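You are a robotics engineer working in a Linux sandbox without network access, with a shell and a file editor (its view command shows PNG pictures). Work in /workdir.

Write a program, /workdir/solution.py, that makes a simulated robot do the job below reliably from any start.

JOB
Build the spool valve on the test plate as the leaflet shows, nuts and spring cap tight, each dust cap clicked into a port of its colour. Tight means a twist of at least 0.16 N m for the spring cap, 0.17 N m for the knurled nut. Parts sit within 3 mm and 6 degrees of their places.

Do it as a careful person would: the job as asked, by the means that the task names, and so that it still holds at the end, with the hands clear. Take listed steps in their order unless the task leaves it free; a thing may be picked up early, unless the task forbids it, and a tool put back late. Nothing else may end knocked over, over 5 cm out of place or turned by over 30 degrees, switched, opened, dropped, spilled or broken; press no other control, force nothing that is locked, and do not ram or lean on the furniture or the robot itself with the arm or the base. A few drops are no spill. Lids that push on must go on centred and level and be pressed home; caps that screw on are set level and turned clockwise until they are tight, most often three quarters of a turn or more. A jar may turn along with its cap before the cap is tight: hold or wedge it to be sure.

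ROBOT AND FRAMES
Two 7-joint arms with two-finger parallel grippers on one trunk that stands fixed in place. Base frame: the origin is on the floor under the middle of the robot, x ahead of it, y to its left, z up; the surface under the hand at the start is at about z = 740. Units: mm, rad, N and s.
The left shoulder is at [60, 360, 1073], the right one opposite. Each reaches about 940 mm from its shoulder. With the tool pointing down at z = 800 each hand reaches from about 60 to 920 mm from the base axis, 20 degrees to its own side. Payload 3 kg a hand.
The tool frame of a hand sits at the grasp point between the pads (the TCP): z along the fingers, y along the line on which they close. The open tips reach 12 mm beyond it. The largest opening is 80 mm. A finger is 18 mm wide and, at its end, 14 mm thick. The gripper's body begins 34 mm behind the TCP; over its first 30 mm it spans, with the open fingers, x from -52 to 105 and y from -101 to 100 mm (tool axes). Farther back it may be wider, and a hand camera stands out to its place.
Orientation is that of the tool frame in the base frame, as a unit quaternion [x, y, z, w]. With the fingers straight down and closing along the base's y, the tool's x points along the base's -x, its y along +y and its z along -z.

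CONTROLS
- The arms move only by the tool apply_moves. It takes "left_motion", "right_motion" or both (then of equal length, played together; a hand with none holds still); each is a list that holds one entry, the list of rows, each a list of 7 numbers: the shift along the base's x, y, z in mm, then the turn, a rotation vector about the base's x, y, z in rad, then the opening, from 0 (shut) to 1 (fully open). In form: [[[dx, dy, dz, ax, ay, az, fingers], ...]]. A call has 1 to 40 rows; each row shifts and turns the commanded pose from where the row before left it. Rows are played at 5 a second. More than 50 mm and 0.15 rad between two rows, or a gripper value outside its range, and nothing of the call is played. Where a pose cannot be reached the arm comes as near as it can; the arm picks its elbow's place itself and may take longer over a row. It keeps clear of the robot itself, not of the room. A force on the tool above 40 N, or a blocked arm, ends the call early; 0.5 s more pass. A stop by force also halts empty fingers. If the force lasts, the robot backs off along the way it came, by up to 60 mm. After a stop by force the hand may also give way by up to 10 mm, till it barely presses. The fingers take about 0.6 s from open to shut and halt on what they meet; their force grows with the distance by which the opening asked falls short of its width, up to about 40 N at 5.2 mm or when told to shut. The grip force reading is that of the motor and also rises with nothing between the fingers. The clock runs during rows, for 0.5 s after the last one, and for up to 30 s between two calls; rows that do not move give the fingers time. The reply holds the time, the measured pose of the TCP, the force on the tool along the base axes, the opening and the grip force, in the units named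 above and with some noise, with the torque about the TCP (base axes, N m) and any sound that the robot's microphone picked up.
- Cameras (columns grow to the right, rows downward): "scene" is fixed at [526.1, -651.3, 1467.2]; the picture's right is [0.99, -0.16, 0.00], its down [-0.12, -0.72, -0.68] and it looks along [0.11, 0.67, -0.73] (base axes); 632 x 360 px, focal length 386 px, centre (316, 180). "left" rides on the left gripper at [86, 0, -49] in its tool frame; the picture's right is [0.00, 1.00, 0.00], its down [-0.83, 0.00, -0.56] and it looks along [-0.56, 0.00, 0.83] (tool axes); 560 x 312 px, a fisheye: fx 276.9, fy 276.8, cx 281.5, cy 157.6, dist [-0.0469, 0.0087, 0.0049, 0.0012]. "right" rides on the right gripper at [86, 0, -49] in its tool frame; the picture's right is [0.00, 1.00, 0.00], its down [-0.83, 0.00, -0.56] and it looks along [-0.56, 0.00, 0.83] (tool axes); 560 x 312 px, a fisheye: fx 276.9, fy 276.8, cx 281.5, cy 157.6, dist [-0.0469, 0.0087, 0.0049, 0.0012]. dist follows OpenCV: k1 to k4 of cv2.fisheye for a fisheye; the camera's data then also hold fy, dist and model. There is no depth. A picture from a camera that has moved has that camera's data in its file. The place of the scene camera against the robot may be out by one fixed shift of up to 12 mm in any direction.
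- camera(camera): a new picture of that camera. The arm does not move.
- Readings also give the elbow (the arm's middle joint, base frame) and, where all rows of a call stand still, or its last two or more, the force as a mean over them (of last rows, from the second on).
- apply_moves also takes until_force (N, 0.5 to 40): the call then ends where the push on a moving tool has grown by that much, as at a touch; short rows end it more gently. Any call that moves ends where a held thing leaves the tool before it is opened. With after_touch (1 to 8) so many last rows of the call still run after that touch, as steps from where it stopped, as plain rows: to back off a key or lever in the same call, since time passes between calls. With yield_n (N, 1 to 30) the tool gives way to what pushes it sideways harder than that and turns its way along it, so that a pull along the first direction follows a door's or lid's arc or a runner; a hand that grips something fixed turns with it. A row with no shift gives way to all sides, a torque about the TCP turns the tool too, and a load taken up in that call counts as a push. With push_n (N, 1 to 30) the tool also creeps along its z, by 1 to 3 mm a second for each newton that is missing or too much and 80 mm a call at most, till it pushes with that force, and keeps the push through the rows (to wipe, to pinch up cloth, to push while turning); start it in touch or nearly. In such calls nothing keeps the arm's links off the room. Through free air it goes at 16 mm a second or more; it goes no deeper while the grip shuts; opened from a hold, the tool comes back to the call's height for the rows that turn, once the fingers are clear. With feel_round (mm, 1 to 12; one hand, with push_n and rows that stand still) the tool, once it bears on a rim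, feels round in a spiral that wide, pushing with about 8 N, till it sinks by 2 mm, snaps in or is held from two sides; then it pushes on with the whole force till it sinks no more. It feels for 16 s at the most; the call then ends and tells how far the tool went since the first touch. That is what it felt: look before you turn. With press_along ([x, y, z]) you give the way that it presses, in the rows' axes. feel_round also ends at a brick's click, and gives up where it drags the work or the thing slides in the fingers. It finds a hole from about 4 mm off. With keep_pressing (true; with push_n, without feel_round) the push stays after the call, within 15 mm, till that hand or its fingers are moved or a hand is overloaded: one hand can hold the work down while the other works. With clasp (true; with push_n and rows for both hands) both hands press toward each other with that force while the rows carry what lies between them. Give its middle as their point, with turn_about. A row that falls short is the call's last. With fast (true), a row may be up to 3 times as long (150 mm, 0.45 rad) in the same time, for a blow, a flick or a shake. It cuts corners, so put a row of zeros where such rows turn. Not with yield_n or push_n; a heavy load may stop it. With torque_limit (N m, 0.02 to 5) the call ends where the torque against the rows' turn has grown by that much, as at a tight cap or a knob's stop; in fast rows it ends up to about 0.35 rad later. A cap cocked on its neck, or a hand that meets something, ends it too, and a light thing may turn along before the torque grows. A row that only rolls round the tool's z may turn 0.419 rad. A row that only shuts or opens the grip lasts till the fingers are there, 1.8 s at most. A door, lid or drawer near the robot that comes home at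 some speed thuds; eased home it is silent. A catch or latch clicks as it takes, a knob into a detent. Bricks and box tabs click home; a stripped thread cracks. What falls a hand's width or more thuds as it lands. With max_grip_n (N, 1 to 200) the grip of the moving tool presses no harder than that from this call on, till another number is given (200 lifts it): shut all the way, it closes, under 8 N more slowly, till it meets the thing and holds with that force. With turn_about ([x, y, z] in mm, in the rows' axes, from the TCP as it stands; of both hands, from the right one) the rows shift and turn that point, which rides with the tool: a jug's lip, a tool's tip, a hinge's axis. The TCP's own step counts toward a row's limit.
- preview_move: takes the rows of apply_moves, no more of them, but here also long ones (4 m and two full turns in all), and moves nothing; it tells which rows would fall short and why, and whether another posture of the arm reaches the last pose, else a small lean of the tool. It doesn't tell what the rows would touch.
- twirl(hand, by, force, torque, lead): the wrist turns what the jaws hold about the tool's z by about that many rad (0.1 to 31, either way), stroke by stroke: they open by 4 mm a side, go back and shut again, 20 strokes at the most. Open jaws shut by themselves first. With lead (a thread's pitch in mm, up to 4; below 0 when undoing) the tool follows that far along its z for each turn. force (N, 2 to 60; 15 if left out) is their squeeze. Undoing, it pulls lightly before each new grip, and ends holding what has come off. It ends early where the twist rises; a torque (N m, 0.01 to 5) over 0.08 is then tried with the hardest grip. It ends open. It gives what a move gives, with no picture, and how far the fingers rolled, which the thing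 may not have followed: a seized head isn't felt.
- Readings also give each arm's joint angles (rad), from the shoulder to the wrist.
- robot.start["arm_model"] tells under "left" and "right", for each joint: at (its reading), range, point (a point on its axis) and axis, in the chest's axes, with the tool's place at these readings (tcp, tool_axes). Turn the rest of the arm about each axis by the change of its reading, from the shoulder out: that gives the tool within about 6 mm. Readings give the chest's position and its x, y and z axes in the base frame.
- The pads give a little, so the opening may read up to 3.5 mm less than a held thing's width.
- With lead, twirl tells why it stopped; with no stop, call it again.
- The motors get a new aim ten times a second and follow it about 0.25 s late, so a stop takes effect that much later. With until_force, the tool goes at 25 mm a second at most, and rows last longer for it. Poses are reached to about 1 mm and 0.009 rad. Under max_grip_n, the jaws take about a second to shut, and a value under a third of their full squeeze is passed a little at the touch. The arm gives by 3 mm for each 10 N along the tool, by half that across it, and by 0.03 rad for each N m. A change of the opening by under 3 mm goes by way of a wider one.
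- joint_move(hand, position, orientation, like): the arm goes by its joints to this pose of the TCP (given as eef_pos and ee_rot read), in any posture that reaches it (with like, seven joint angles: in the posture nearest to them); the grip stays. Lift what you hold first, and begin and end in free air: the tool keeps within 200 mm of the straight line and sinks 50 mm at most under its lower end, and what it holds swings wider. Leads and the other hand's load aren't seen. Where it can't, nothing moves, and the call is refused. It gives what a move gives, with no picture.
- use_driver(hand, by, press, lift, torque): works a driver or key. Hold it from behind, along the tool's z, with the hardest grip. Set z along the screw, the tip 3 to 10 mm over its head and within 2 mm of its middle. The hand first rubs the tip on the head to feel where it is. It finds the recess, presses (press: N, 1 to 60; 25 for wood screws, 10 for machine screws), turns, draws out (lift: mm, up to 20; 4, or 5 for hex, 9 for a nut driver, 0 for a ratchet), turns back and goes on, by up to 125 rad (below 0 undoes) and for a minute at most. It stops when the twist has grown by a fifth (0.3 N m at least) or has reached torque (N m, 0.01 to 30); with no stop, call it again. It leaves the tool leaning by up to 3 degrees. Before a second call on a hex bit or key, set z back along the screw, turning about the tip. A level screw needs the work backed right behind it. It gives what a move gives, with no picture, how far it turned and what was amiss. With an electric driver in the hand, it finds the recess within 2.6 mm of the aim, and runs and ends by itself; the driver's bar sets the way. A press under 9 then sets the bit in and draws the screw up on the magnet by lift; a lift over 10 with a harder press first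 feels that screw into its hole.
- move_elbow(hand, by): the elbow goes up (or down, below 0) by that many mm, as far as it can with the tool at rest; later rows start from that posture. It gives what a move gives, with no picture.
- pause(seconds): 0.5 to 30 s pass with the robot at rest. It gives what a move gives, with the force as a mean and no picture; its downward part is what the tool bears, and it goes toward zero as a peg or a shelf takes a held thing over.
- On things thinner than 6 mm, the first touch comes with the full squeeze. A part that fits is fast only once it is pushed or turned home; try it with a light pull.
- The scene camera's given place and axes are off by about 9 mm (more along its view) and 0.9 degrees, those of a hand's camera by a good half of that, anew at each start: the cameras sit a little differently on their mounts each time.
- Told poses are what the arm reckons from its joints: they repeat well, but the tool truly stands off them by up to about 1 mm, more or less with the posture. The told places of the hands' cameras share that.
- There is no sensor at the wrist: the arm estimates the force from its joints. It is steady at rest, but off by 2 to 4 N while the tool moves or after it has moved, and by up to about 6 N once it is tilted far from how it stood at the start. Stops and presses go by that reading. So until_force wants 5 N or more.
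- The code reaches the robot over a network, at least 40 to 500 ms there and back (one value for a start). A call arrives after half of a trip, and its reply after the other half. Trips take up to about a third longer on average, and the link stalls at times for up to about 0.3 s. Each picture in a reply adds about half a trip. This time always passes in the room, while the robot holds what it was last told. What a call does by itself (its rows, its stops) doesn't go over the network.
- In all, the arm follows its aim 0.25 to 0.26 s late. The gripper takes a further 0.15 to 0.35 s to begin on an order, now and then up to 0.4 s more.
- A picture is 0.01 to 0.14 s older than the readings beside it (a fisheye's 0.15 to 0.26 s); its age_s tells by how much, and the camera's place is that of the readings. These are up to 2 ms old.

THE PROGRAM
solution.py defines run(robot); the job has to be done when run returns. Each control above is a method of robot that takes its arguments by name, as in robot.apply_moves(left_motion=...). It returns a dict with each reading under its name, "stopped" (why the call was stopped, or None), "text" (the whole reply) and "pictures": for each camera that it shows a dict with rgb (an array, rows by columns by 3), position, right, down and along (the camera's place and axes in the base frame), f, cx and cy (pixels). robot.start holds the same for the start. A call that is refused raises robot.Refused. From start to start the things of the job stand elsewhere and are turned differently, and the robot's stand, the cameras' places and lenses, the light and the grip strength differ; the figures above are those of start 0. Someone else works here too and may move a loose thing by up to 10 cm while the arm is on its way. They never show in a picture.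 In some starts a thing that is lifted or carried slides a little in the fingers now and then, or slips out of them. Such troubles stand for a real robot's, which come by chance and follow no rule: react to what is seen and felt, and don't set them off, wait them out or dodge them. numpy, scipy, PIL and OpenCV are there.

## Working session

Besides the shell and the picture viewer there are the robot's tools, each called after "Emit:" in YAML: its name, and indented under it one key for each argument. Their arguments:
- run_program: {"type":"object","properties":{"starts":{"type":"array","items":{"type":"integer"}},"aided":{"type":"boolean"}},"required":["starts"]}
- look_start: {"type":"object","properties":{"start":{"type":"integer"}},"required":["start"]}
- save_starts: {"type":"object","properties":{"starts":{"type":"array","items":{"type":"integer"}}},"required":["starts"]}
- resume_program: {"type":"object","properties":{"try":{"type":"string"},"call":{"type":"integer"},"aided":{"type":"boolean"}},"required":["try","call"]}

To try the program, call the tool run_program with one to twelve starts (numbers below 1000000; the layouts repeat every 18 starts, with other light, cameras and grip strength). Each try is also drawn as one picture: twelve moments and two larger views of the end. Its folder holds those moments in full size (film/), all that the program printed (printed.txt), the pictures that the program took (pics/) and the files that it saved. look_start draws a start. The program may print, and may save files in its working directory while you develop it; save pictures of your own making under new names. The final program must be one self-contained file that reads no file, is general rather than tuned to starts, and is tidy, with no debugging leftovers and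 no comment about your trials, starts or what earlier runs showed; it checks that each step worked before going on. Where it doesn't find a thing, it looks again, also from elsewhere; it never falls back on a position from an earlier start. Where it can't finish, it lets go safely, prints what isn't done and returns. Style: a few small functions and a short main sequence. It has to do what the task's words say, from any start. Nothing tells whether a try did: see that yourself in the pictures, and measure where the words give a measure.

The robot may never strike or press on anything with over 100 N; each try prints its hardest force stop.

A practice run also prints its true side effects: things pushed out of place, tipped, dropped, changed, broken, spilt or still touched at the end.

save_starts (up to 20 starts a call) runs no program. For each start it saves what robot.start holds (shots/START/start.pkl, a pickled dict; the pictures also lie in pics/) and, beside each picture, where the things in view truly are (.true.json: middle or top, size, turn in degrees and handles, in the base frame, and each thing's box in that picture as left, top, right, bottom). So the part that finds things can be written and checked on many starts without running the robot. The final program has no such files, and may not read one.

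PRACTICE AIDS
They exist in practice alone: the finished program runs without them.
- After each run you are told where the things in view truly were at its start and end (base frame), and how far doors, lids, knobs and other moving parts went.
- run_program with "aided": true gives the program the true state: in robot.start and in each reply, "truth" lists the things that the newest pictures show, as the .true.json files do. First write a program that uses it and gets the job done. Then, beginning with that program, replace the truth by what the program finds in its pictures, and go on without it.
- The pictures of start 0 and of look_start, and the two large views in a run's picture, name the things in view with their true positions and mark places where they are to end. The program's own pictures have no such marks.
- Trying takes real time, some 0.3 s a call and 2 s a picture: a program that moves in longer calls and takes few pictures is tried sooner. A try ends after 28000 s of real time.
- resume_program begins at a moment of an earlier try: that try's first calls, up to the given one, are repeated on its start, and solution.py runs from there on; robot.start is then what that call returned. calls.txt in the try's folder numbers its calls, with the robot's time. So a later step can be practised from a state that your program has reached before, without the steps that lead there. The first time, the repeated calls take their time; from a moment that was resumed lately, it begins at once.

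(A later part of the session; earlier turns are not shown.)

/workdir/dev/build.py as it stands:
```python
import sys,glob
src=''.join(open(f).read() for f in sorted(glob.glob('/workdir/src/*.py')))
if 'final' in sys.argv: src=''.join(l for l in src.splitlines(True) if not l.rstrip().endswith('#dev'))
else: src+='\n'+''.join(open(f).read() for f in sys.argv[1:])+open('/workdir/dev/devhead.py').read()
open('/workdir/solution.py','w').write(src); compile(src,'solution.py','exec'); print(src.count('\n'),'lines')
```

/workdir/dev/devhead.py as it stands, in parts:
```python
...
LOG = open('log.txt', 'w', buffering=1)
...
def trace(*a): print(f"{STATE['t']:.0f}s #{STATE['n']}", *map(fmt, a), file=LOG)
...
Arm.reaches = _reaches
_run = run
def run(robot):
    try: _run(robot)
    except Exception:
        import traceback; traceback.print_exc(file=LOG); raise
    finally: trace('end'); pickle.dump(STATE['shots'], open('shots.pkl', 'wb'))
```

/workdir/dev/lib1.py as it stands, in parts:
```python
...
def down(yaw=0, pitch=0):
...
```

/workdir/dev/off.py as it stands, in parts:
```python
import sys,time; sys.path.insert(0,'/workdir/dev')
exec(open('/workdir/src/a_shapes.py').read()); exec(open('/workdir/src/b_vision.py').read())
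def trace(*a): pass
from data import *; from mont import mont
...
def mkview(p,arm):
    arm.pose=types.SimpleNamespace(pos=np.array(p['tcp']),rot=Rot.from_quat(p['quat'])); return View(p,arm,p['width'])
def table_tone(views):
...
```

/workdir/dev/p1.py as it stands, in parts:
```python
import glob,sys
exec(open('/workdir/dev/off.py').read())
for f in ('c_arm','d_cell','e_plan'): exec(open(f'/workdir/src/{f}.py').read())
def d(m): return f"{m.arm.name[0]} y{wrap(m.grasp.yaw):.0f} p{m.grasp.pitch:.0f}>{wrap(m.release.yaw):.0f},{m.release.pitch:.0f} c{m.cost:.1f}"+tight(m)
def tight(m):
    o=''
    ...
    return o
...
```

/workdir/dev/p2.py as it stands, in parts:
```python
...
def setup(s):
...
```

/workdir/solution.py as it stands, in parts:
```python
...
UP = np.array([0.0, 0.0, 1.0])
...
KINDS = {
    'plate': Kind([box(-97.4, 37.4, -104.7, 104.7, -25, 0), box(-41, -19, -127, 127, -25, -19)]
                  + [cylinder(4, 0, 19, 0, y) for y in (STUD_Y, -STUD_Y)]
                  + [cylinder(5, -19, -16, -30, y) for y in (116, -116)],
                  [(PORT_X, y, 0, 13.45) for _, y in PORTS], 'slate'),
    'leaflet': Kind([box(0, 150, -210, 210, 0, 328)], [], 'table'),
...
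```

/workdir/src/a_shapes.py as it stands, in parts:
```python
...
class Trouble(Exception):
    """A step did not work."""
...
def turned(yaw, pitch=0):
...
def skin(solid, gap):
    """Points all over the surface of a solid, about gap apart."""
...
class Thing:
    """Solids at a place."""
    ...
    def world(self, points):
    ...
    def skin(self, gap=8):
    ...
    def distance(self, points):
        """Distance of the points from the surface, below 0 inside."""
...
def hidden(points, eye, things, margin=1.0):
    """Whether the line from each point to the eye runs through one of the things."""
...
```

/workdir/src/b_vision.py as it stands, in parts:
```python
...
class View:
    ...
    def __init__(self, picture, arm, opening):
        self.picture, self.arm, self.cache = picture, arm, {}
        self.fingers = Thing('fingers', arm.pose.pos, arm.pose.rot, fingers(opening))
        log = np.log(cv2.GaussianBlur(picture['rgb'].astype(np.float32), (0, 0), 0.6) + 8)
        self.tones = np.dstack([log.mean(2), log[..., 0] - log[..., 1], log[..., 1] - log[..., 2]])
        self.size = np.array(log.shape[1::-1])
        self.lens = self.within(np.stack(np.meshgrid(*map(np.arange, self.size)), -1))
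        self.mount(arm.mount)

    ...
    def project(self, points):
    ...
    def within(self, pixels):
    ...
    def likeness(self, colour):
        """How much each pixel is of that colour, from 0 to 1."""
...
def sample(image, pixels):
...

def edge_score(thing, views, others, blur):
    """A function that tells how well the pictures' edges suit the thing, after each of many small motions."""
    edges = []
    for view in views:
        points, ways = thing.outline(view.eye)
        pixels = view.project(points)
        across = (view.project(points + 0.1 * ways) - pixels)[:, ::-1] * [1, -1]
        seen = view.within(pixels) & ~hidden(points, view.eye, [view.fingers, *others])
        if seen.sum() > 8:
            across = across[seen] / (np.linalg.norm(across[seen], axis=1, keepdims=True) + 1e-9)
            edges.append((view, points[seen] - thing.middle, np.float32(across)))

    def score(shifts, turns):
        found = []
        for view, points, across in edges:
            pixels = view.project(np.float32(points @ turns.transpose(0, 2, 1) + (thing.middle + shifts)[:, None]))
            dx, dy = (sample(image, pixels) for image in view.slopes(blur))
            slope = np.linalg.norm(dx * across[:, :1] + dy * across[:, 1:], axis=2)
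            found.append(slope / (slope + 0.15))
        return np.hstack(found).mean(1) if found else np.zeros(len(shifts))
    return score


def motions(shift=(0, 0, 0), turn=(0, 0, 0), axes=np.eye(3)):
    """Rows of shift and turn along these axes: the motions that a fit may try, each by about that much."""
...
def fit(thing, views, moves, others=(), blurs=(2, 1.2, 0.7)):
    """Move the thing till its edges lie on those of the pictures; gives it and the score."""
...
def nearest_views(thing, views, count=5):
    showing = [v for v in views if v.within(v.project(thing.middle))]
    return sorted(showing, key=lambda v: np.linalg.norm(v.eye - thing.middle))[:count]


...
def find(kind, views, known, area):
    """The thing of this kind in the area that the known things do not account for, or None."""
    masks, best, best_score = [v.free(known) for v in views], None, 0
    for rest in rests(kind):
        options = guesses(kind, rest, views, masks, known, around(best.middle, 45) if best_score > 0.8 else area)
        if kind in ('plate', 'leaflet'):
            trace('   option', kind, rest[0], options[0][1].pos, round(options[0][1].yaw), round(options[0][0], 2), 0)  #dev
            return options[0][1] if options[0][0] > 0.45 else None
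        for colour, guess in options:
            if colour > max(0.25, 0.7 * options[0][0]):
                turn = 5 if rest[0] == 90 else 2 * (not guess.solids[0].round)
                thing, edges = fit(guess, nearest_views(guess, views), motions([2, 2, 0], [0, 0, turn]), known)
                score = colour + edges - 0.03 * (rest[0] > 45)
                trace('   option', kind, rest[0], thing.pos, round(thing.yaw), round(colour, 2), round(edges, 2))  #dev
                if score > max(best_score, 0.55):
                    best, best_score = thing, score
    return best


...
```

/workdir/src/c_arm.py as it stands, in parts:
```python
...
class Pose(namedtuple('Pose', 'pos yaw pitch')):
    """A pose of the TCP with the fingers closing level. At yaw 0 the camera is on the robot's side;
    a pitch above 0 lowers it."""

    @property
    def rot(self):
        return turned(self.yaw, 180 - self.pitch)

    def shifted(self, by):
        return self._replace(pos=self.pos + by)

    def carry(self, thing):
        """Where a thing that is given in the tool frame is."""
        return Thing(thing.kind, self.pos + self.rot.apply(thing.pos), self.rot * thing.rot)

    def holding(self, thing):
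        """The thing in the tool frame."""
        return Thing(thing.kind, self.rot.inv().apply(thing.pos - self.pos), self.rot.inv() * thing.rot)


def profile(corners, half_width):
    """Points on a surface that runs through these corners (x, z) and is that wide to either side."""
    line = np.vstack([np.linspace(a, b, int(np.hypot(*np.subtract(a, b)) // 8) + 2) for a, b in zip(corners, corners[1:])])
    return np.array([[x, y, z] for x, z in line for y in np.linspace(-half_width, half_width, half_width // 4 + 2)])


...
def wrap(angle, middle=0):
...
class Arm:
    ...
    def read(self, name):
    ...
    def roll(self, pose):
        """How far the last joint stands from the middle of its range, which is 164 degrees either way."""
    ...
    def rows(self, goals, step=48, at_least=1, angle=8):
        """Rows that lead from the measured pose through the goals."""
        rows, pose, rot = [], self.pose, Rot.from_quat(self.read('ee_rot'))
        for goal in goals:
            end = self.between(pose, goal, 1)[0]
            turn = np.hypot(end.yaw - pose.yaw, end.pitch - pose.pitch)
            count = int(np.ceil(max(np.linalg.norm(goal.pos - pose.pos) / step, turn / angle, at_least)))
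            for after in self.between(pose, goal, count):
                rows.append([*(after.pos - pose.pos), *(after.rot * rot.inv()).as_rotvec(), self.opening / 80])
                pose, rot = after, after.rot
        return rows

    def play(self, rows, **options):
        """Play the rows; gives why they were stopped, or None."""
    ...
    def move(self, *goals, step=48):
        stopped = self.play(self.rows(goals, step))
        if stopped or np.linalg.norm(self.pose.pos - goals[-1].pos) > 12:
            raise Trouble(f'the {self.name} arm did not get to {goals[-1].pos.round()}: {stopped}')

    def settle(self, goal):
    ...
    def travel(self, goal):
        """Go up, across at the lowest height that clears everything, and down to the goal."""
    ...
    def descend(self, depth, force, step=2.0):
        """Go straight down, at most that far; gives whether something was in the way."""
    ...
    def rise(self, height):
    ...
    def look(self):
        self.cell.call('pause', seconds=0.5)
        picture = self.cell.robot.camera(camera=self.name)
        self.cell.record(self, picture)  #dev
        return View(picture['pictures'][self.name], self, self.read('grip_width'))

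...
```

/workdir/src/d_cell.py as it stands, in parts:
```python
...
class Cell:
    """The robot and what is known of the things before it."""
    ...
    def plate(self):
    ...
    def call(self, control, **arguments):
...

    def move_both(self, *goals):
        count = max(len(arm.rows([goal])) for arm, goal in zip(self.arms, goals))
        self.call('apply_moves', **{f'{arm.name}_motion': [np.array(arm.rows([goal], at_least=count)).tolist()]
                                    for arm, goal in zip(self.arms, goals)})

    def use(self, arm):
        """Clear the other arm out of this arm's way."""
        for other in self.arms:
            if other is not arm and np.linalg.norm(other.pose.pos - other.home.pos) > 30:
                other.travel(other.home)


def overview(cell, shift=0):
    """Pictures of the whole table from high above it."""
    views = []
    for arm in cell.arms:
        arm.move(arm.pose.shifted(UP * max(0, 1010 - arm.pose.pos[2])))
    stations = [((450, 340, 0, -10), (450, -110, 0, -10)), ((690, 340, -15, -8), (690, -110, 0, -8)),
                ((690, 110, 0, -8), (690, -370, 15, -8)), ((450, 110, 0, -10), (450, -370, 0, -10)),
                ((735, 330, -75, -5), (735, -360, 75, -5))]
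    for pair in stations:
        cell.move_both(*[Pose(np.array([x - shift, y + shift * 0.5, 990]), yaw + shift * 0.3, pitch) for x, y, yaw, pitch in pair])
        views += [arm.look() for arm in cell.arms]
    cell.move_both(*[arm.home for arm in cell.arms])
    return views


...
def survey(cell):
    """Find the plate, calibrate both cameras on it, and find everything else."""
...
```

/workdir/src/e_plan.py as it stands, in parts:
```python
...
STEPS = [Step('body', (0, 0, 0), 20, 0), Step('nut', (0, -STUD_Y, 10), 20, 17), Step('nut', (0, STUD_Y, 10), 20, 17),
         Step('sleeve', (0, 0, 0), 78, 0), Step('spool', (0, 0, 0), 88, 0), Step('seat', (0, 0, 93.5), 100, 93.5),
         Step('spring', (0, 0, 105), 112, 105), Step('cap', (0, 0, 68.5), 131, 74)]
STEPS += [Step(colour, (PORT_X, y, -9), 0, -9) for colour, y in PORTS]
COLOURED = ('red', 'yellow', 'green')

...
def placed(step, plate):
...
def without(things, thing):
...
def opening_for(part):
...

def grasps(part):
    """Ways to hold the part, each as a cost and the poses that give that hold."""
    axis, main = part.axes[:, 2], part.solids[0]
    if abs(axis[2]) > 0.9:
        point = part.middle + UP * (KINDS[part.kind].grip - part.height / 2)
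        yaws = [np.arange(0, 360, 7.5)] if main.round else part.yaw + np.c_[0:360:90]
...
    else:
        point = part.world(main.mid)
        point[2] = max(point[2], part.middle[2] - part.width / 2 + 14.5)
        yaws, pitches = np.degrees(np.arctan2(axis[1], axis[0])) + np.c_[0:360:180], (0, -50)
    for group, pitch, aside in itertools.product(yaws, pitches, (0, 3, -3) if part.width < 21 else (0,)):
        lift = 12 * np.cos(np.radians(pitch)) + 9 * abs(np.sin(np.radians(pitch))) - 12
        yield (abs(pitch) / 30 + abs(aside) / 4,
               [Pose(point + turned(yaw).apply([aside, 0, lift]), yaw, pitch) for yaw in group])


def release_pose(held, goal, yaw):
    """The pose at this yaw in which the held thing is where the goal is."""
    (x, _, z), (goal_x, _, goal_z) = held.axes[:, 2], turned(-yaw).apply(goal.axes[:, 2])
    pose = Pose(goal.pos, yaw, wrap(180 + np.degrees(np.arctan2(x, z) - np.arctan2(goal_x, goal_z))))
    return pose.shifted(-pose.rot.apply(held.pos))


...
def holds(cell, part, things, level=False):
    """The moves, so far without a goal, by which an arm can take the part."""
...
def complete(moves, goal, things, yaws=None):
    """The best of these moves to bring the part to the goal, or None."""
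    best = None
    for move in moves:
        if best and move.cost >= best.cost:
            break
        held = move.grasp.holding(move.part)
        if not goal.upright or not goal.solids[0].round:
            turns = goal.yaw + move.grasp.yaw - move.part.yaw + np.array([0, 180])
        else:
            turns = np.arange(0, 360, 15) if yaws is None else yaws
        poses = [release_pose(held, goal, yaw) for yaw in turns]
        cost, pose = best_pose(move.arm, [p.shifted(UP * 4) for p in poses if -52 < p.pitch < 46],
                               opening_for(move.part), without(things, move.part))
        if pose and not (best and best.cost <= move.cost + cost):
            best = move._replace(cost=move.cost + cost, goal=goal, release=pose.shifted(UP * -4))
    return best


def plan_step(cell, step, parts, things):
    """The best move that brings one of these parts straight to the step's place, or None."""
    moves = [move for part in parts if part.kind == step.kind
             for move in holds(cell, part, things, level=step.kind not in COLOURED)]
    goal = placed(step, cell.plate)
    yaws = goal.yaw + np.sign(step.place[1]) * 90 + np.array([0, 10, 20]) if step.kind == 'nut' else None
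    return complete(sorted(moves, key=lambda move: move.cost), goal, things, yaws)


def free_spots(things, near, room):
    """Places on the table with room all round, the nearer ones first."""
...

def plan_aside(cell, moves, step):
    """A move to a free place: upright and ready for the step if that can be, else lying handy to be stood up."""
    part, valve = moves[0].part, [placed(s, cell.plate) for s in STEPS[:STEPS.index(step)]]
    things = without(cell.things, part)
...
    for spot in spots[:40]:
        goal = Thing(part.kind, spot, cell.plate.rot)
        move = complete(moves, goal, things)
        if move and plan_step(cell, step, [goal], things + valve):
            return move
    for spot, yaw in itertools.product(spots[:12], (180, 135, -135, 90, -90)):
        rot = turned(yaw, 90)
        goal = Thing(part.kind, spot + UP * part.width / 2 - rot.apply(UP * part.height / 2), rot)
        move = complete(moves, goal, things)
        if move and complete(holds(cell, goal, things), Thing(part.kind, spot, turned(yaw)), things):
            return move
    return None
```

```bash
cd /workdir && python3 - <<'E'
p='src/e_plan.py'; s=open(p).read()
s=s.replace("COLOURED = ('red', 'yellow', 'green')","COLOURED, THREADED = ('red', 'yellow', 'green'), ('nut', 'cap')")
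s=s.replace("level=step.kind not in COLOURED","level=step.kind in THREADED")
old=s[s.index("def plan_aside"):]
new='''def plan_aside(cell, moves, step):
    """A move to a free place: upright and ready for the step if that can be, else lying handy to be stood up."""
    part = moves[0].part
    things = without(cell.things, part)
    later = things + [placed(s, cell.plate) for s in STEPS[:STEPS.index(step)]]
    spots = free_spots(things, cell.plate.world([-200, 0, 0]), 35 + part.extent * (1 if part.kind == 'body' else 0.3))
    for spot in spots[:25]:
        move = complete(moves, Thing(part.kind, spot, cell.plate.rot), things)
        if move and plan_step(cell, step, [move.goal], later):
            return move
    for spot, yaw in itertools.product(spots[:12], (135, -135, 180)):
        rot = turned(yaw, 90)
        goal = Thing(part.kind, spot + UP * part.width / 2 - rot.apply(UP * part.height / 2), rot)
        move = complete(moves, goal, things)
        if move and (plan_step(cell, step, [goal], later)
                     or complete(holds(cell, goal, things), Thing(part.kind, spot, turned(yaw)), things)):
            return move
    return None


def plan_room(cell, part, step):
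    """A move that puts the part, or a neighbour that is in the way, where it is easier to take."""
    things = cell.things
    neighbours = sorted(without(cell.loose, part), key=lambda other: other.distance(part.middle))
    for other in [part] + neighbours[:4]:
        things = without(things, other)
        if holds(cell, part, things):
            moves = holds(cell, other, cell.things)
            its_step = step if other is part else [s for s in STEPS if s.kind == other.kind][-1]
            move = moves and plan_aside(cell, moves, its_step)
            if move:
                return move
    raise Trouble(f'there is no way to take the {part.kind}')


def shut_in(cell, steps):
    """The first part that could not go straight to its place when its turn comes, and its step."""
    parts, built = list(cell.loose), []
    for step in steps:
        move = plan_step(cell, step, parts, cell.fixed + built + parts)
        if move:
            parts.remove(move.part)
        elif any(part.kind == step.kind for part in parts):
            return next(part for part in parts if part.kind == step.kind), step
        built.append(placed(step, cell.plate))
    return None
'''
s=s.replace(old,new); open(p,'w').write(s)
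E
cat > dev/p3.py <<'E'
exec(open('/workdir/dev/p2.py').read().split("if __name__")[0])
def job(s):
    global TH
    cell=setup(s); out=f'{s}: '; t0=time.time()
    for i in range(12):
        x=shut_in(cell,STEPS)
        if not x: break
        TH=cell.things
        try: m=plan_room(cell,*x)
        except Trouble as e: out+=str(e)+'!!!'; break
        out+=f'\n   ({x[0].kind}) {m.part.kind} {m.part.pos[:2]} {d(m)} to {m.goal.pos} up {m.goal.upright}'
        cell.loose.remove(m.part); cell.loose.append(m.goal)
    out+='\n   '
    for step in STEPS:
        TH=cell.things; m=plan_step(cell,step,cell.loose,TH)
        if not m: out+='FAIL'; break
        if m.grasp.pitch and step.kind not in COLOURED or abs(m.grasp.pitch)>30: out+=f'{step.kind} {d(m)}; '
        cell.loose.remove(m.part); cell.fixed.append(m.goal)
    return out+f' {time.time()-t0:.0f}s'
from multiprocessing import Pool
with Pool(2) as P:
    for o in P.imap(job,[int(a) for a in sys.argv[1:] if a!='-v'] or range(18)): print(o)
E
OMP_NUM_THREADS=1 python3 dev/p3.py
```

```text
0: 
   seat l y-142 p-15>-90,-15 c2.8;  14s
1: 
    12s
2: 
   sleeve l y-68 p15>-75,15 c3.0;  16s
3: 
   (green) green [709.   9.] l y0 p0>-90,0 c0.8 to [430.  30. 740.] up True
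   seat l y-45 p15>-75,15 c2.8;  28s
4: 
   body r y7 p33>0,33 c1.8; seat l y-52 p15>-75,15 c1.6;  19s
5: 
   (nut) nut [ 860. -151.] r y22 p15>90,15 c1.4 to [490. -30. 740.] up True
   (cap) cap [811.  -9.] r y52 p33>75,33 c1.3 to [ 490. -150.  740.] up True
   sleeve l y-68 p15>-75,15 c3.0; spring l y-38 p25>-75,25 c2.2;  11s
6: 
   (nut) nut [ 836. -207.] r y-8 p15>75,15 c1.4 to [ 430. -120.  740.] up True
    12s
7: 
   (nut) nut [805. -55.] r y22 p15>75,15 c1.2 to [ 400. -120.  740.] up True
   body l y20 p15>-90,15 c1.3; sleeve l y-98 p15>-75,15 c3.3; spool l y-60 p15>-75,15 c2.1;  14s
8: 
   (nut) nut [ 759. -154.] r y60 p0>105,0 c0.8 to [430. 150. 740.] up True
   yellow r y38 p33>60,33 c3.3;  13s
9: 
    15s
10: 
    14s
11: 
    13s
12: 
   (nut) nut [800. -44.] r y45 p15>75,15 c1.9 to [460. -60. 740.] up True
   sleeve r y15 p15>75,15 c3.6; spool l y-52 p15>-75,15 c2.1; spring l y-68 p15>-75,15 c1.4; yellow r y90 p33>60,33 c3.8 G:plate4.2;  15s
13: 
   (nut) nut [ 844. -112.] r y45 p15>75,15 c1.8 to [490. -90. 740.] up True
   (cap) cap [ 864. -237.] r y30 p25>90,25 c1.0 to [490.  30. 740.] up True
   (yellow) green [ 805. -167.] r y0 p15>60,15 c1.4 to [ 460. -210.  740.] up True
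   (yellow) nut [ 571. -176.] r y68 p0>75,0 c0.0 to [ 550. -150.  740.] up True
   (yellow) yellow [ 561. -259.] r y60 p0>60,0 c0.0 to [ 580. -270.  740.] up True
   (yellow) yellow [ 580. -270.] r y52 p0>60,0 c0.0 to [ 580. -270.  740.] up True
   (yellow) yellow [ 580. -270.] r y52 p0>60,0 c0.0 to [ 580. -270.  740.] up True
   (yellow) yellow [ 580. -270.] r y52 p0>60,0 c0.0 to [ 580. -270.  740.] up True
   (yellow) yellow [ 580. -270.] r y52 p0>60,0 c0.0 to [ 580. -270.  740.] up True
   (yellow) yellow [ 580. -270.] r y52 p0>60,0 c0.0 to [ 580. -270.  740.] up True
   (yellow) yellow [ 580. -270.] r y52 p0>60,0 c0.0 to [ 580. -270.  740.] up True
   (yellow) yellow [ 580. -270.] r y52 p0>60,0 c0.0 to [ 580. -270.  740.] up True
   sleeve r y45 p15>60,15 c3.6; spool l y-52 p25>-60,25 c2.5; seat l y-15 p25>-60,25 c2.5; spring l y-60 p25>-45,25 c1.8; FAIL 155s
14: 
   sleeve r y52 p15>75,15 c3.1;  13s
15: 
   (cap) cap [ 855. -279.] r y22 p15>75,15 c0.7 to [520. -90. 740.] up True
   body r y36 p33>0,33 c2.3; spool l y-68 p25>-60,25 c2.5; seat l y-60 p25>-60,25 c2.3; yellow r y82 p33>60,33 c3.4;  15s
16: 
    10s
17: 
    14s
```

```bash
cd /workdir && python3 - <<'E'
p='src/e_plan.py'; s=open(p).read()
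old=s[s.index("def grasps"):s.index("def release_pose")]
new='''def grasps(part):
    """Ways to hold the part, each as a cost and the poses that give that hold."""
    axis, main, grip = part.axes[:, 2], part.solids[0], KINDS[part.kind].grip
    if abs(axis[2]) > 0.9:
        yaws = [np.arange(0, 360, 7.5)] if main.round else part.yaw + np.c_[0:360:90]
        pitches = (0, 15, 25, 33, -15, -28) if part.upright else (0, -50, 35)
        points = {pitch: part.middle + UP * (grip - part.height / 2) for pitch in pitches}
    else:
        yaws = np.degrees(np.arctan2(axis[1], axis[0])) + np.c_[0:360:180]
        over = UP * max(0, 14.5 - part.width / 2)
        points = {0: part.world(main.mid) + over, -50: part.world(UP * min(grip, 55)) + over}
    for group, pitch, aside in itertools.product(yaws, points, (0, 3, -3) if part.width < 21 else (0,)):
        lift = 12 * np.cos(np.radians(pitch)) + 9 * abs(np.sin(np.radians(pitch))) - 12
        yield (abs(pitch) / 30 + abs(aside) / 4 + 2 * bool(pitch and part.kind not in COLOURED),
               [Pose(points[pitch] + turned(yaw).apply([aside, 0, lift]), yaw, pitch) for yaw in group])


'''
s=s.replace(old,new)
s=s.replace('''            if move:
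                return move
    raise Trouble''','''            if move:
                return move
            break
    raise Trouble''')
open(p,'w').write(s)
E
OMP_NUM_THREADS=1 python3 dev/p3.py 13 5 0 12
```

```text
13: 
   (nut) nut [ 844. -112.] r y45 p15>75,15 c3.8 to [490. -90. 740.] up True
   (cap) cap [ 864. -237.] r y30 p25>90,25 c3.0 to [490.  30. 740.] up True
   (yellow) yellow [ 758.78 -241.3 ] r y49 p0>135,0 c0.7 to [ 467.78 -217.78  749.7 ] up False
   sleeve r y45 p15>60,15 c5.6; spool l y-52 p25>-60,25 c4.5; seat l y-15 p25>-60,25 c4.5; spring l y-60 p25>-45,25 c3.8; yellow r y135 p-50>60,40 c3.4;  11s
5: 
   (nut) nut [ 860. -151.] r y22 p15>90,15 c3.4 to [490. -30. 740.] up True
   (cap) cap [811.  -9.] r y52 p33>75,33 c3.3 to [ 490. -150.  740.] up True
   spring l y-38 p25>-75,25 c4.2;  11s
0: 
   seat l y-142 p-15>-90,-15 c4.8;  13s
12: 
   (nut) nut [800. -44.] r y45 p15>75,15 c3.9 to [460. -60. 740.] up True
   sleeve r y15 p15>75,15 c5.6; yellow r y90 p33>60,33 c3.8 G:plate4.2;  14s
```

```bash
cd /workdir && python3 - <<'E'
p='src/c_arm.py'; s=open(p).read()
old=s[s.index("    def carry("):s.index("def profile")]
s=s.replace("\n"+old,'''

def from_hand(hand, held):
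    """Where a thing is that is given in the tool frame of a pose or an arm."""
    return Thing(held.kind, hand.pos + hand.rot.apply(held.pos), hand.rot * held.rot)


def in_hand(hand, thing):
    return Thing(thing.kind, hand.rot.inv().apply(thing.pos - hand.pos), hand.rot.inv() * thing.rot)


''')
s=s.replace('''    @property
    def pose(self):
        x, y, z = Rot.from_quat(self.read('ee_rot')).as_matrix().T
        return Pose(self.read('eef_pos'), np''','''    @property
    def pos(self):
        return self.read('eef_pos')

    @property
    def rot(self):
        return Rot.from_quat(self.read('ee_rot'))

    @property
    def pose(self):
        x, y, z = self.rot.as_matrix().T
        return Pose(self.pos, np''')
s=s.replace("[], self.pose, Rot.from_quat(self.read('ee_rot'))","[], self.pose, self.rot").replace("self.pose.pos","self.pos")
open(p,'w').write(s)
p='src/e_plan.py'; s=open(p).read()
s=s.replace("move.grasp.holding(move.part)","in_hand(move.grasp, move.part)"); open(p,'w').write(s)
p='src/d_cell.py'; s=open(p).read()
s=s.replace("other.pose.pos","other.pos").replace("arm.pose.pos","arm.pos"); open(p,'w').write(s)
p='src/b_vision.py'; s=open(p).read()
s=s.replace("Thing('fingers', arm.pose.pos, arm.pose.rot,","Thing('fingers', arm.pos, arm.rot,")
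s=s.replace('''def edge_score(''','''def showing(thing, view, others):
    """How much of the thing's surface that should be in sight has its colour in the picture."""
    points = thing.skin(thing.extent / 8)
    points = points[view.within(view.project(points)) & ~hidden(points, view.eye, [thing], -0.15)]
    points = points[~hidden(points, view.eye, [view.fingers, *others])]
    if len(points) < 10:
        return 0.0
    return sample(view.likeness(KINDS[thing.kind].colour), view.project(points)[None]).mean()


def edge_score(''')
s=s.replace("    showing = [v for v in views if v.within(v.project(thing.middle))]\n    return sorted(showing,","    views = [v for v in views if v.within(v.project(thing.middle))]\n    return sorted(views,")
open(p,'w').write(s)
p='dev/off.py'; s=open(p).read()
s=s.replace("arm.pose=types.SimpleNamespace(pos=np.array(p['tcp']),rot=Rot.from_quat(p['quat']))","arm.pos=np.array(p['tcp']); arm.rot=Rot.from_quat(p['quat'])"); open(p,'w').write(s)
E
cat > src/f_handle.py <<'E'


# ---------------------------------------------------------------- taking and setting down

def refit(thing, views, others, shift):
    """Fit a resting thing anew; gives it and the score."""
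    turn = 0 if thing.solids[0].round and abs(thing.axes[2, 2]) > 0.9 else 2
    return fit(thing, views, motions(shift, [0, 0, turn]), others)


def follow(grasp, before, after):
    """The grasp, moved along with the part."""
    turn = wrap(after.yaw - before.yaw)
    return Pose(after.middle + turned(turn).apply(grasp.pos - before.middle), grasp.yaw + turn, grasp.pitch)


def pick(cell, move):
    """Look at the part from close by, take it and lift it."""
    arm, part, grasp = move.arm, move.part, move.grasp
    others = without(cell.things, part)
    cell.use(arm)
    arm.grip(opening_for(part))
    arm.travel(grasp.shifted(UP * 80))
    views = [arm.look()]
    seen, edges = refit(part, views, others, [2.5, 2.5, 0])
    colour = showing(seen, views[0], others)
    cell.compare('above', seen, 'edges', edges, 'colour', colour)  #dev
    if edges + colour < 0.55:
        cell.lose(part)
        raise Trouble(f'the {part.kind} is not where it was')
    grasp = follow(grasp, part, seen)
    arm.move(grasp.shifted(UP * 40))
    arm.settle(grasp.shifted(UP * 40))
    if arm.descend(40, 7, step=4):
        cell.lose(part)
        raise Trouble(f'the fingers met something at the {part.kind}')
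    views.append(arm.look())
    close, edges = refit(seen, views, others, [1, 1, 1])
    cell.compare('close', close, 'edges', edges, 'colour', showing(close, views[1], others))  #dev
    arm.settle(follow(grasp, seen, close))
    arm.grip(0)
    cell.loose.remove(part)
    arm.held = in_hand(arm, close)
    if abs(arm.read('grip_width') - part.width + 0.7) > 3:
        raise Trouble(f'the fingers did not shut on the {part.kind}')
    view = arm.look()
    shut, edges = refit(close, [view], others, [0.5, 0.7, 0])
    arm.held = in_hand(arm, shut)
    cell.compare('shut', shut, 'edges', edges, 'colour', showing(shut, view, others), 'held', arm.held.pos, arm.read('grip_width'))  #dev
    arm.rise(30)


def check_hold(cell, arm, view):
    """See whether the part still sits in the fingers as it did."""
    before = from_hand(arm, arm.held)
    after, edges = fit(before, [view], motions([2, 0.2, 2], [0, 3, 0], arm.rot.as_matrix()))
    slid = arm.rot.inv().apply(after.middle - before.middle)
    cell.compare('hold', before, 'slid', slid, (arm.rot.inv() * after.rot * before.rot.inv() * arm.rot).as_rotvec(degrees=True)[1], 'edges', edges, 'colour', showing(after, view, []), arm.read('grip_width'))  #dev
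    if np.linalg.norm(slid) > 2:
        arm.held = in_hand(arm, after)


def hover(arm, goal, yaw, height):
    """Bring the held part exactly over the goal."""
    for _ in range(5):
        now = from_hand(arm, arm.held)
        miss = goal.pos + UP * height - now.pos
        turn = 0 if goal.solids[0].round else wrap(2 * (goal.yaw - now.yaw)) / 2
        if np.linalg.norm(miss * [1, 1, 0.3]) < 0.25 and abs(turn) < 0.15:
            break
        pose = release_pose(arm.held, goal, arm.pose.yaw + turn if turn else yaw)
        arm.move(pose.shifted(UP * height), step=20)
    trace('hover', from_hand(arm, arm.held).pos - goal.pos, 'tilt', np.degrees(from_hand(arm, arm.held).axes[:2, 2]), _)  #dev


def foot_over(arm, goal):
    return from_hand(arm, arm.held).pos[2] - goal.pos[2]


def let_go(arm):
    arm.grip(opening_for(arm.held))
    arm.cell.call('pause', seconds=0.5)
    arm.held = None


def put_aside(cell, move):
    """Carry the held part to a free place on the table and set it down."""
    arm, goal = move.arm, move.goal
    arm.travel(move.release.shifted(UP * 70))
    check_hold(cell, arm, arm.look())
    hover(arm, goal, move.release.yaw, 8)
    arm.descend(14, 6, step=1.2)
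    part = from_hand(arm, arm.held)
    let_go(arm)
    cell.loose.append(Thing(part.kind, [*part.pos[:2], goal.pos[2]], goal.rot))
    arm.rise(60)


def aim_at(cell, arm, step, view):
    """Where the step's place is as this picture shows it."""
    on_plate = step.kind == 'body' or any(step.place[:2])
    mark = arm.plate if on_plate else placed(STEPS[0], arm.plate)
    others = [t for t in cell.things if t.kind != mark.kind] + [from_hand(arm, arm.held)]
    seen, edges = fit(mark, [view], motions([0.8, 0.8, 0], [0, 0, 0.3 * on_plate]), others)
    trace('mark', mark.kind, seen.pos - mark.pos, seen.yaw - mark.yaw, edges)  #dev
    return placed(step, seen)


def insert(cell, move, step):
    """Carry the held part to its place on the plate and lower it till it rests there."""
    arm, clear, rest = move.arm, step.meets - step.place[2] + 6, step.lands - step.place[2]
    arm.travel(move.release.shifted(UP * max(clear + 10, cell.plate.pos[2] + 110 - move.release.pos[2])))
    view = arm.look()
    check_hold(cell, arm, view)
    goal = aim_at(cell, arm, step, view)
    hover(arm, goal, move.release.yaw, clear)
    for force in (8, 15, 15):
        arm.descend(foot_over(arm, goal) - rest + 4, force)
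        trace('foot', foot_over(arm, goal) - rest)  #dev
        if foot_over(arm, goal) < rest + SHORT.get(step.kind, 2):
            return goal
        if force > 8:
            arm.play([[0] * 7] * 3, push_n=8, feel_round=3, press_along=[0, 0, -1])
    raise Trouble(f'the {step.kind} does not go in')


SHORT = {'sleeve': 8, 'spool': 5}


# ---------------------------------------------------------------- making fast

def screw_nut(arm, goal, step):
    """Run the nut down its stud in short strokes, as the body leaves no room for more, till it is tight."""
    middle = Pose(goal.pos + UP * KINDS['nut'].grip, arm.plate.yaw + np.sign(step.place[1]) * 90, 0)
    first, last = np.clip([23, -23], -172 - arm.roll(middle), 172 - arm.roll(middle))
    start, half, loose = middle._replace(yaw=middle.yaw + first), np.radians(first - last) / 2, 33 / 80
    stroke = [[0] * 7] + [[0] * 5 + [-half, 0]] * 2 + [[0] * 6 + [loose]] + [[0] * 5 + [half, loose]] * 2
    turn = np.radians(wrap(arm.pose.yaw - middle.yaw - last))
    arm.play([[0] * 5 + [-turn / 6, 0]] * 6)
    let_go(arm)
    for _ in range(int(55 / (12 * half)) + 1):
        arm.grip(33, force=20)
        arm.settle(start)
        arm.play(stroke * 5)
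        arm.play([[0] * 5 + [-0.03, loose]] * 3)
        arm.grip(0)
        stopped = arm.play([[0] * 5 + [-0.03, 0]] * int(half / 0.015 - 3), torque_limit=0.33)
        if stopped:
            arm.grip(33)
            return
    arm.grip(33)
    raise Trouble('the nut does not get tight')


def screw_cap(arm):
    for _ in range(4):
        text = arm.cell.call('twirl', hand=arm.name, by=12, force=15, lead=1.5, torque=0.3)['text']
        arm.opening, arm.held = float(arm.read('grip_width')), None
        if 'torque asked' in text:
            return
    raise Trouble('the spring cap does not get tight')


def press_home(arm):
    arm.descend(6, 20, step=1)
    let_go(arm)


def check_place(cell, arm, step):
    goal = placed(step, arm.plate)
    arm.rise(70)
    view = arm.look()
    seen, edges = fit(goal, [view], motions([0, 0, 3]), cell.things)
    cell.compare('placed', seen, 'dz', seen.pos[2] - goal.pos[2], 'edges', edges, 'colour', showing(seen, view, cell.things))  #dev
    cell.fixed.append(placed(step, cell.plate))
E
cat > src/g_job.py <<'E'


# ---------------------------------------------------------------- the job

def set_aside(cell, part, step):
    move = plan_room(cell, part, step)
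    trace('ASIDE', describe(move))  #dev
    pick(cell, move)
    put_aside(cell, move)


def assemble(cell, step):
    for _ in range(10):
        awkward = shut_in(cell, STEPS[STEPS.index(step):])
        if not awkward:
            break
        set_aside(cell, *awkward)
    move = plan_step(cell, step, cell.loose, cell.things)
    trace('STEP', describe(move))  #dev
    pick(cell, move)
    goal = insert(cell, move, step)
    if step.kind == 'nut':
        screw_nut(move.arm, goal, step)
    elif step.kind == 'cap':
        screw_cap(move.arm)
    elif step.kind in COLOURED:
        press_home(move.arm)
    else:
        let_go(move.arm)
    check_place(cell, move.arm, step)


def run(robot):
    cell = Cell(robot)
    survey(cell)
    try:
        for step in STEPS:
            assemble(cell, step)
    except Trouble as trouble:
        print(trouble)
        trace('TROUBLE', trouble)  #dev
        for arm in cell.arms: arm.look()  #dev
        return
    cell.use(None)
E
python3 - <<'E'
p='/workdir/src/d_cell.py'; s=open(p).read()
s=s.replace('''    def move_both(''','''    def lose(self, part):
        self.loose.remove(part)
        self.missing.append(part.kind)

    def move_both(''')
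open(p,'w').write(s)
p='/workdir/dev/devhead.py'; s=open(p).read()
s=s.replace("_run = run\n","""def describe(m): return f"{m.part.kind} {m.part.pos} up {m.part.upright} {m.arm.name} y{wrap(m.grasp.yaw):.0f} p{m.grasp.pitch:.0f} > y{wrap(m.release.yaw):.0f} p{m.release.pitch:.0f} at {m.goal.pos} cost {m.cost:.1f}"
_run = run
""")
s=s.replace("import traceback; traceback.print_exc(file=LOG); raise","import traceback; traceback.print_exc(file=LOG); print('CRASH')")
open(p,'w').write(s)
p='/workdir/src/b_vision.py'; s=open(p).read()
s=s.replace("trace('   option'","detail('   option'"); open(p,'w').write(s)
E
echo 'def detail(*a): pass' >> dev/devhead.py; sed -i 's/^def trace(\*a): pass/def trace(*a): pass\ndef detail(*a): trace(*a)/' dev/off.py; python3 dev/build.py
```

```text
1174 lines
```

Emit:
run_program:
  starts: [0,1,9,13,8,15]
  aided: true

```text
start 0: the program ran to its end; ended at 905 s after 459 calls; force stops 0; side effects: none; picture: runs/016_start0/film.png
truly, at the start (base frame, mm): valve body middle [733.0, 188.0, 779.0], turned 119.0 degrees; bronze sleeve middle [547.0, 187.0, 784.0], turned 90.0 degrees; passed spool middle [635.0, 191.0, 790.0], turned -74.0 degrees; spring seat middle [765.0, 2.0, 750.0], turned 171.0 degrees; coil spring middle [463.0, -40.0, 753.0], turned -114.0 degrees; spring cap middle [717.0, -289.0, 775.0], turned -52.0 degrees; knurled nut middle [647.0, -223.0, 748.0], turned 160.0 degrees; knurled nut middle [461.0, -223.0, 748.0], turned 9.0 degrees; red dust cap middle [686.0, -380.0, 751.0], turned -99.0 degrees; yellow dust cap middle [724.0, -87.0, 751.0], turned -162.0 degrees; yellow dust cap middle [728.0, -226.0, 751.0], turned 34.0 degrees; green dust cap middle [649.0, -286.0,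 751.0], turned -171.0 degrees; plug holder middle [561.0, -305.0, 750.0], turned -90.0 degrees; leaflet middle [934.0, 65.0, 873.0], turned -80.0 degrees
truly, at the end (base frame, mm): valve body middle [651.0, -29.0, 804.0], turned 90.0 degrees; bronze sleeve middle [650.0, -29.0, 809.0], turned 67.0 degrees; passed spool middle [650.0, -29.0, 815.0], turned -88.0 degrees; spring seat middle [651.0, -29.0, 868.0], turned -136.0 degrees; coil spring middle [651.0, -29.0, 883.0], turned -122.0 degrees; spring cap middle [717.0, -289.0, 775.0], turned -52.0 degrees; knurled nut middle [651.0, 28.0, 783.0], turned 160.0 degrees; knurled nut middle [651.0, -88.0, 783.0], turned -145.0 degrees; red dust cap middle [686.0, -380.0, 751.0], turned -99.0 degrees; yellow dust cap middle [728.0, -226.0, 751.0], turned 34.0 degrees; green dust cap middle [649.0, -286.0, 751.0], turned -171.0 degrees; plug holder middle [561.0, -305.0, 750.0], turned -90.0 degrees; leaflet middle [934.0, 65.0, 873.0], turned -80.0 degrees
the cap is not where it was

start 1: the program ran to its end; ended at 118 s after 68 calls; force stops 0; side effects: none; picture: runs/016_start1/film.png
truly, at the start (base frame, mm): valve body middle [741.0, 303.0, 779.0], turned -55.0 degrees; bronze sleeve middle [681.0, 172.0, 784.0], turned 171.0 degrees; passed spool middle [487.0, 309.0, 790.0], turned -115.0 degrees; spring seat middle [773.0, 137.0, 750.0], turned -170.0 degrees; coil spring middle [557.0, 359.0, 753.0], turned -40.0 degrees; spring cap middle [703.0, -149.0, 775.0], turned -166.0 degrees; knurled nut middle [752.0, -22.0, 748.0], turned -160.0 degrees; knurled nut middle [387.0, -133.0, 748.0], turned -140.0 degrees; red dust cap middle [631.0, -336.0, 751.0], turned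 -180.0 degrees; yellow dust cap middle [462.0, 113.0, 751.0], turned -88.0 degrees; yellow dust cap middle [733.0, -297.0, 751.0], turned -90.0 degrees; green dust cap middle [590.0, -127.0, 751.0], turned -81.0 degrees; plug holder middle [561.0, -255.0, 750.0], turned -90.0 degrees; leaflet middle [919.0, -51.0, 873.0], turned -88.0 degrees
truly, at the end (base frame, mm): valve body middle [677.0, 376.0, 779.0], turned -51.0 degrees; bronze sleeve middle [681.0, 172.0, 784.0], turned 171.0 degrees; passed spool middle [487.0, 309.0, 790.0], turned -115.0 degrees; spring seat middle [773.0, 137.0, 750.0], turned -170.0 degrees; coil spring middle [557.0, 359.0, 753.0], turned -40.0 degrees; spring cap middle [703.0, -149.0, 775.0], turned -166.0 degrees; knurled nut middle [752.0, -22.0, 748.0], turned -160.0 degrees; knurled nut middle [387.0, -133.0, 748.0], turned -140.0 degrees; red dust cap middle [631.0, -336.0, 751.0], turned -180.0 degrees; yellow dust cap middle [462.0, 113.0, 751.0], turned -88.0 degrees; yellow dust cap middle [733.0, -297.0, 751.0], turned -90.0 degrees; green dust cap middle [590.0, -127.0, 751.0], turned -81.0 degrees; plug holder middle [561.0, -255.0, 750.0], turned -90.0 degrees; leaflet middle [919.0, -51.0, 873.0], turned -88.0 degrees
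the body is not where it was

start 9: the program ran to its end; ended at 1109 s after 422 calls; force stops 0; side effects: sv spool is still touched; picture: runs/016_start9/film.png
truly, at the start (base frame, mm): valve body middle [577.0, 411.0, 779.0], turned 8.0 degrees; bronze sleeve middle [693.0, 350.0, 784.0], turned 54.0 degrees; passed spool middle [492.0, 282.0, 790.0], turned -123.0 degrees; spring seat middle [708.0, -144.0, 750.0], turned -117.0 degrees; coil spring middle [581.0, 228.0, 753.0], turned 93.0 degrees; spring cap middle [356.0, -233.0, 775.0], turned -7.0 degrees; knurled nut middle [742.0, 0.0, 748.0], turned -37.0 degrees; knurled nut middle [495.0, -331.0, 748.0], turned 91.0 degrees; red dust cap middle [465.0, -237.0, 751.0], turned -74.0 degrees; yellow dust cap middle [537.0, 135.0, 751.0], turned 167.0 degrees; yellow dust cap middle [637.0, -362.0, 751.0], turned 37.0 degrees; green dust cap middle [732.0, 60.0, 751.0], turned -123.0 degrees; plug holder middle [561.0, -255.0, 750.0], turned -90.0 degrees
truly, at the end (base frame, mm): valve body middle [651.0, 21.0, 804.0], turned -90.0 degrees; bronze sleeve middle [650.0, 21.0, 809.0], turned 24.0 degrees; passed spool middle [649.0, 22.0, 902.0], turned -144.0 degrees; spring seat middle [708.0, -144.0, 750.0], turned -117.0 degrees; coil spring middle [581.0, 228.0, 753.0], turned 93.0 degrees; spring cap middle [356.0, -233.0, 775.0], turned -7.0 degrees; knurled nut middle [651.0, -38.0, 783.0], turned -86.0 degrees; knurled nut middle [651.0, 78.0, 783.0], turned 166.0 degrees; red dust cap middle [465.0, -237.0, 751.0], turned -74.0 degrees; yellow dust cap middle [537.0, 135.0, 751.0], turned 167.0 degrees; yellow dust cap middle [637.0, -362.0, 751.0], turned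 37.0 degrees; green dust cap middle [732.0, 60.0, 751.0], turned -123.0 degrees; leaflet middle [961.0, 76.0, 873.0], turned -87.0 degrees; plug holder middle [561.0, -255.0, 750.0], turned -90.0 degrees
the spool does not go in

start 13: the program ran to its end; ended at 140 s after 99 calls; force stops 0; side effects: none; picture: runs/016_start13/film.png
truly, at the start (base frame, mm): valve body middle [629.0, 11.0, 779.0], turned -89.0 degrees; bronze sleeve middle [723.0, 96.0, 784.0], turned -31.0 degrees; passed spool middle [759.0, 242.0, 790.0], turned -96.0 degrees; spring seat middle [870.0, 271.0, 750.0], turned 127.0 degrees; coil spring middle [675.0, 216.0, 753.0], turned -79.0 degrees; spring cap middle [864.0, -237.0, 775.0], turned 61.0 degrees; knurled nut middle [571.0, -176.0, 748.0], turned 107.0 degrees; knurled nut middle [844.0, -112.0, 748.0], turned 45.0 degrees; red dust cap middle [592.0, -459.0, 751.0], turned -121.0 degrees; yellow dust cap middle [766.0, -233.0, 750.0], turned 139.0 degrees; yellow dust cap middle [561.0, -259.0, 751.0], turned 105.0 degrees; green dust cap middle [805.0, -167.0, 751.0], turned -28.0 degrees; plug holder middle [714.0, -359.0, 750.0], turned -118.0 degrees
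truly, at the end (base frame, mm): valve body middle [629.0, 11.0, 779.0], turned -89.0 degrees; bronze sleeve middle [723.0, 96.0, 784.0], turned -31.0 degrees; passed spool middle [759.0, 242.0, 790.0], turned -96.0 degrees; spring seat middle [870.0, 271.0, 750.0], turned 127.0 degrees; coil spring middle [675.0, 216.0, 753.0], turned -79.0 degrees; spring cap middle [864.0, -237.0, 775.0], turned 61.0 degrees; knurled nut middle [571.0, -176.0, 748.0], turned 107.0 degrees; knurled nut middle [491.0, -91.0, 748.0], turned 64.0 degrees; red dust cap middle [592.0, -459.0, 751.0], turned -121.0 degrees; yellow dust cap middle [766.0, -233.0, 750.0], turned 139.0 degrees; yellow dust cap middle [561.0, -259.0, 751.0], turned 105.0 degrees; green dust cap middle [805.0, -167.0, 751.0], turned -28.0 degrees; leaflet middle [1039.0, -196.0, 873.0], turned -100.0 degrees; plug holder middle [714.0, -359.0, 750.0], turned -118.0 degrees
the cap is not where it was

start 8: the program ran to its end; ended at 819 s after 388 calls; force stops 0; side effects: sv spool is still touched; picture: runs/016_start8/film.png
truly, at the start (base frame, mm): valve body middle [815.0, 353.0, 779.0], turned 142.0 degrees; bronze sleeve middle [552.0, 366.0, 784.0], turned -111.0 degrees; passed spool middle [629.0, 409.0, 790.0], turned -127.0 degrees; spring seat middle [548.0, 112.0, 750.0], turned -107.0 degrees; coil spring middle [578.0, 256.0, 753.0], turned -170.0 degrees; spring cap middle [806.0, 139.0, 775.0], turned -130.0 degrees; knurled nut middle [500.0, -164.0, 748.0], turned 103.0 degrees; knurled nut middle [759.0, -154.0, 748.0], turned -51.0 degrees; red dust cap middle [640.0, -225.0, 751.0], turned 171.0 degrees; yellow dust cap middle [837.0, -28.0, 751.0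], turned -18.0 degrees; yellow dust cap middle [545.0, -186.0, 751.0], turned -71.0 degrees; green dust cap middle [700.0, -70.0, 751.0], turned 71.0 degrees; plug holder middle [611.0, -105.0, 750.0], turned -90.0 degrees
truly, at the end (base frame, mm): valve body middle [701.0, 170.0, 804.0], turned 90.0 degrees; bronze sleeve middle [702.0, 170.0, 809.0], turned -138.0 degrees; passed spool middle [700.0, 172.0, 902.0], turned -139.0 degrees; spring seat middle [548.0, 112.0, 750.0], turned -107.0 degrees; coil spring middle [578.0, 256.0, 753.0], turned -170.0 degrees; spring cap middle [806.0, 139.0, 775.0], turned -130.0 degrees; knurled nut middle [701.0, 228.0, 783.0], turned -117.0 degrees; knurled nut middle [701.0, 112.0, 783.0], turned -14.0 degrees; red dust cap middle [640.0, -225.0, 751.0], turned 171.0 degrees; yellow dust cap middle [837.0, -28.0, 751.0], turned -18.0 degrees; yellow dust cap middle [545.0, -186.0, 751.0], turned -71.0 degrees; green dust cap middle [700.0, -70.0, 751.0], turned 71.0 degrees; leaflet middle [1020.0, 166.0, 873.0], turned -94.0 degrees; plug holder middle [611.0, -105.0, 750.0], turned -90.0 degrees
the spool does not go in

start 15: the program ran to its end; ended at 137 s after 67 calls; force stops 0; side effects: none; picture: runs/016_start15/film.png
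truly, at the start (base frame, mm): valve body middle [854.0, -3.0, 779.0], turned -54.0 degrees; bronze sleeve middle [560.0, 143.0, 784.0], turned 58.0 degrees; passed spool middle [691.0, 135.0, 790.0], turned -105.0 degrees; spring seat middle [824.0, 175.0, 750.0], turned 129.0 degrees; coil spring middle [642.0, 71.0, 753.0], turned 10.0 degrees; spring cap middle [855.0, -279.0, 775.0], turned 8.0 degrees; knurled nut middle [598.0, -337.0, 748.0], turned 177.0 degrees; knurled nut middle [662.0, -215.0, 748.0], turned -136.0 degrees; red dust cap middle [685.0, -262.0, 751.0], turned 26.0 degrees; yellow dust cap middle [845.0, -156.0, 751.0], turned 121.0 degrees; yellow dust cap middle [576.0, -282.0, 751.0], turned 44.0 degrees; green dust cap middle [640.0, -40.0, 751.0], turned 39.0 degrees; plug holder middle [715.0, -378.0, 750.0], turned -91.0 degrees
truly, at the end (base frame, mm): valve body middle [854.0, -3.0, 779.0], turned -54.0 degrees; bronze sleeve middle [560.0, 143.0, 784.0], turned 58.0 degrees; passed spool middle [691.0, 135.0, 790.0], turned -105.0 degrees; spring seat middle [824.0, 175.0, 750.0], turned 129.0 degrees; coil spring middle [642.0, 71.0, 753.0], turned 10.0 degrees; spring cap middle [855.0, -279.0, 775.0], turned 8.0 degrees; knurled nut middle [598.0, -337.0, 748.0], turned 177.0 degrees; knurled nut middle [662.0, -215.0, 748.0], turned -136.0 degrees; red dust cap middle [685.0, -262.0, 751.0], turned 26.0 degrees; yellow dust cap middle [845.0, -156.0, 751.0], turned 121.0 degrees; yellow dust cap middle [576.0, -282.0, 751.0], turned 44.0 degrees; green dust cap middle [640.0, -40.0, 751.0], turned 39.0 degrees; plug holder middle [715.0, -378.0, 750.0], turned -91.0 degrees; leaflet middle [1055.0, -37.0, 873.0],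 turned -95.0 degrees
the cap is not where it was
```

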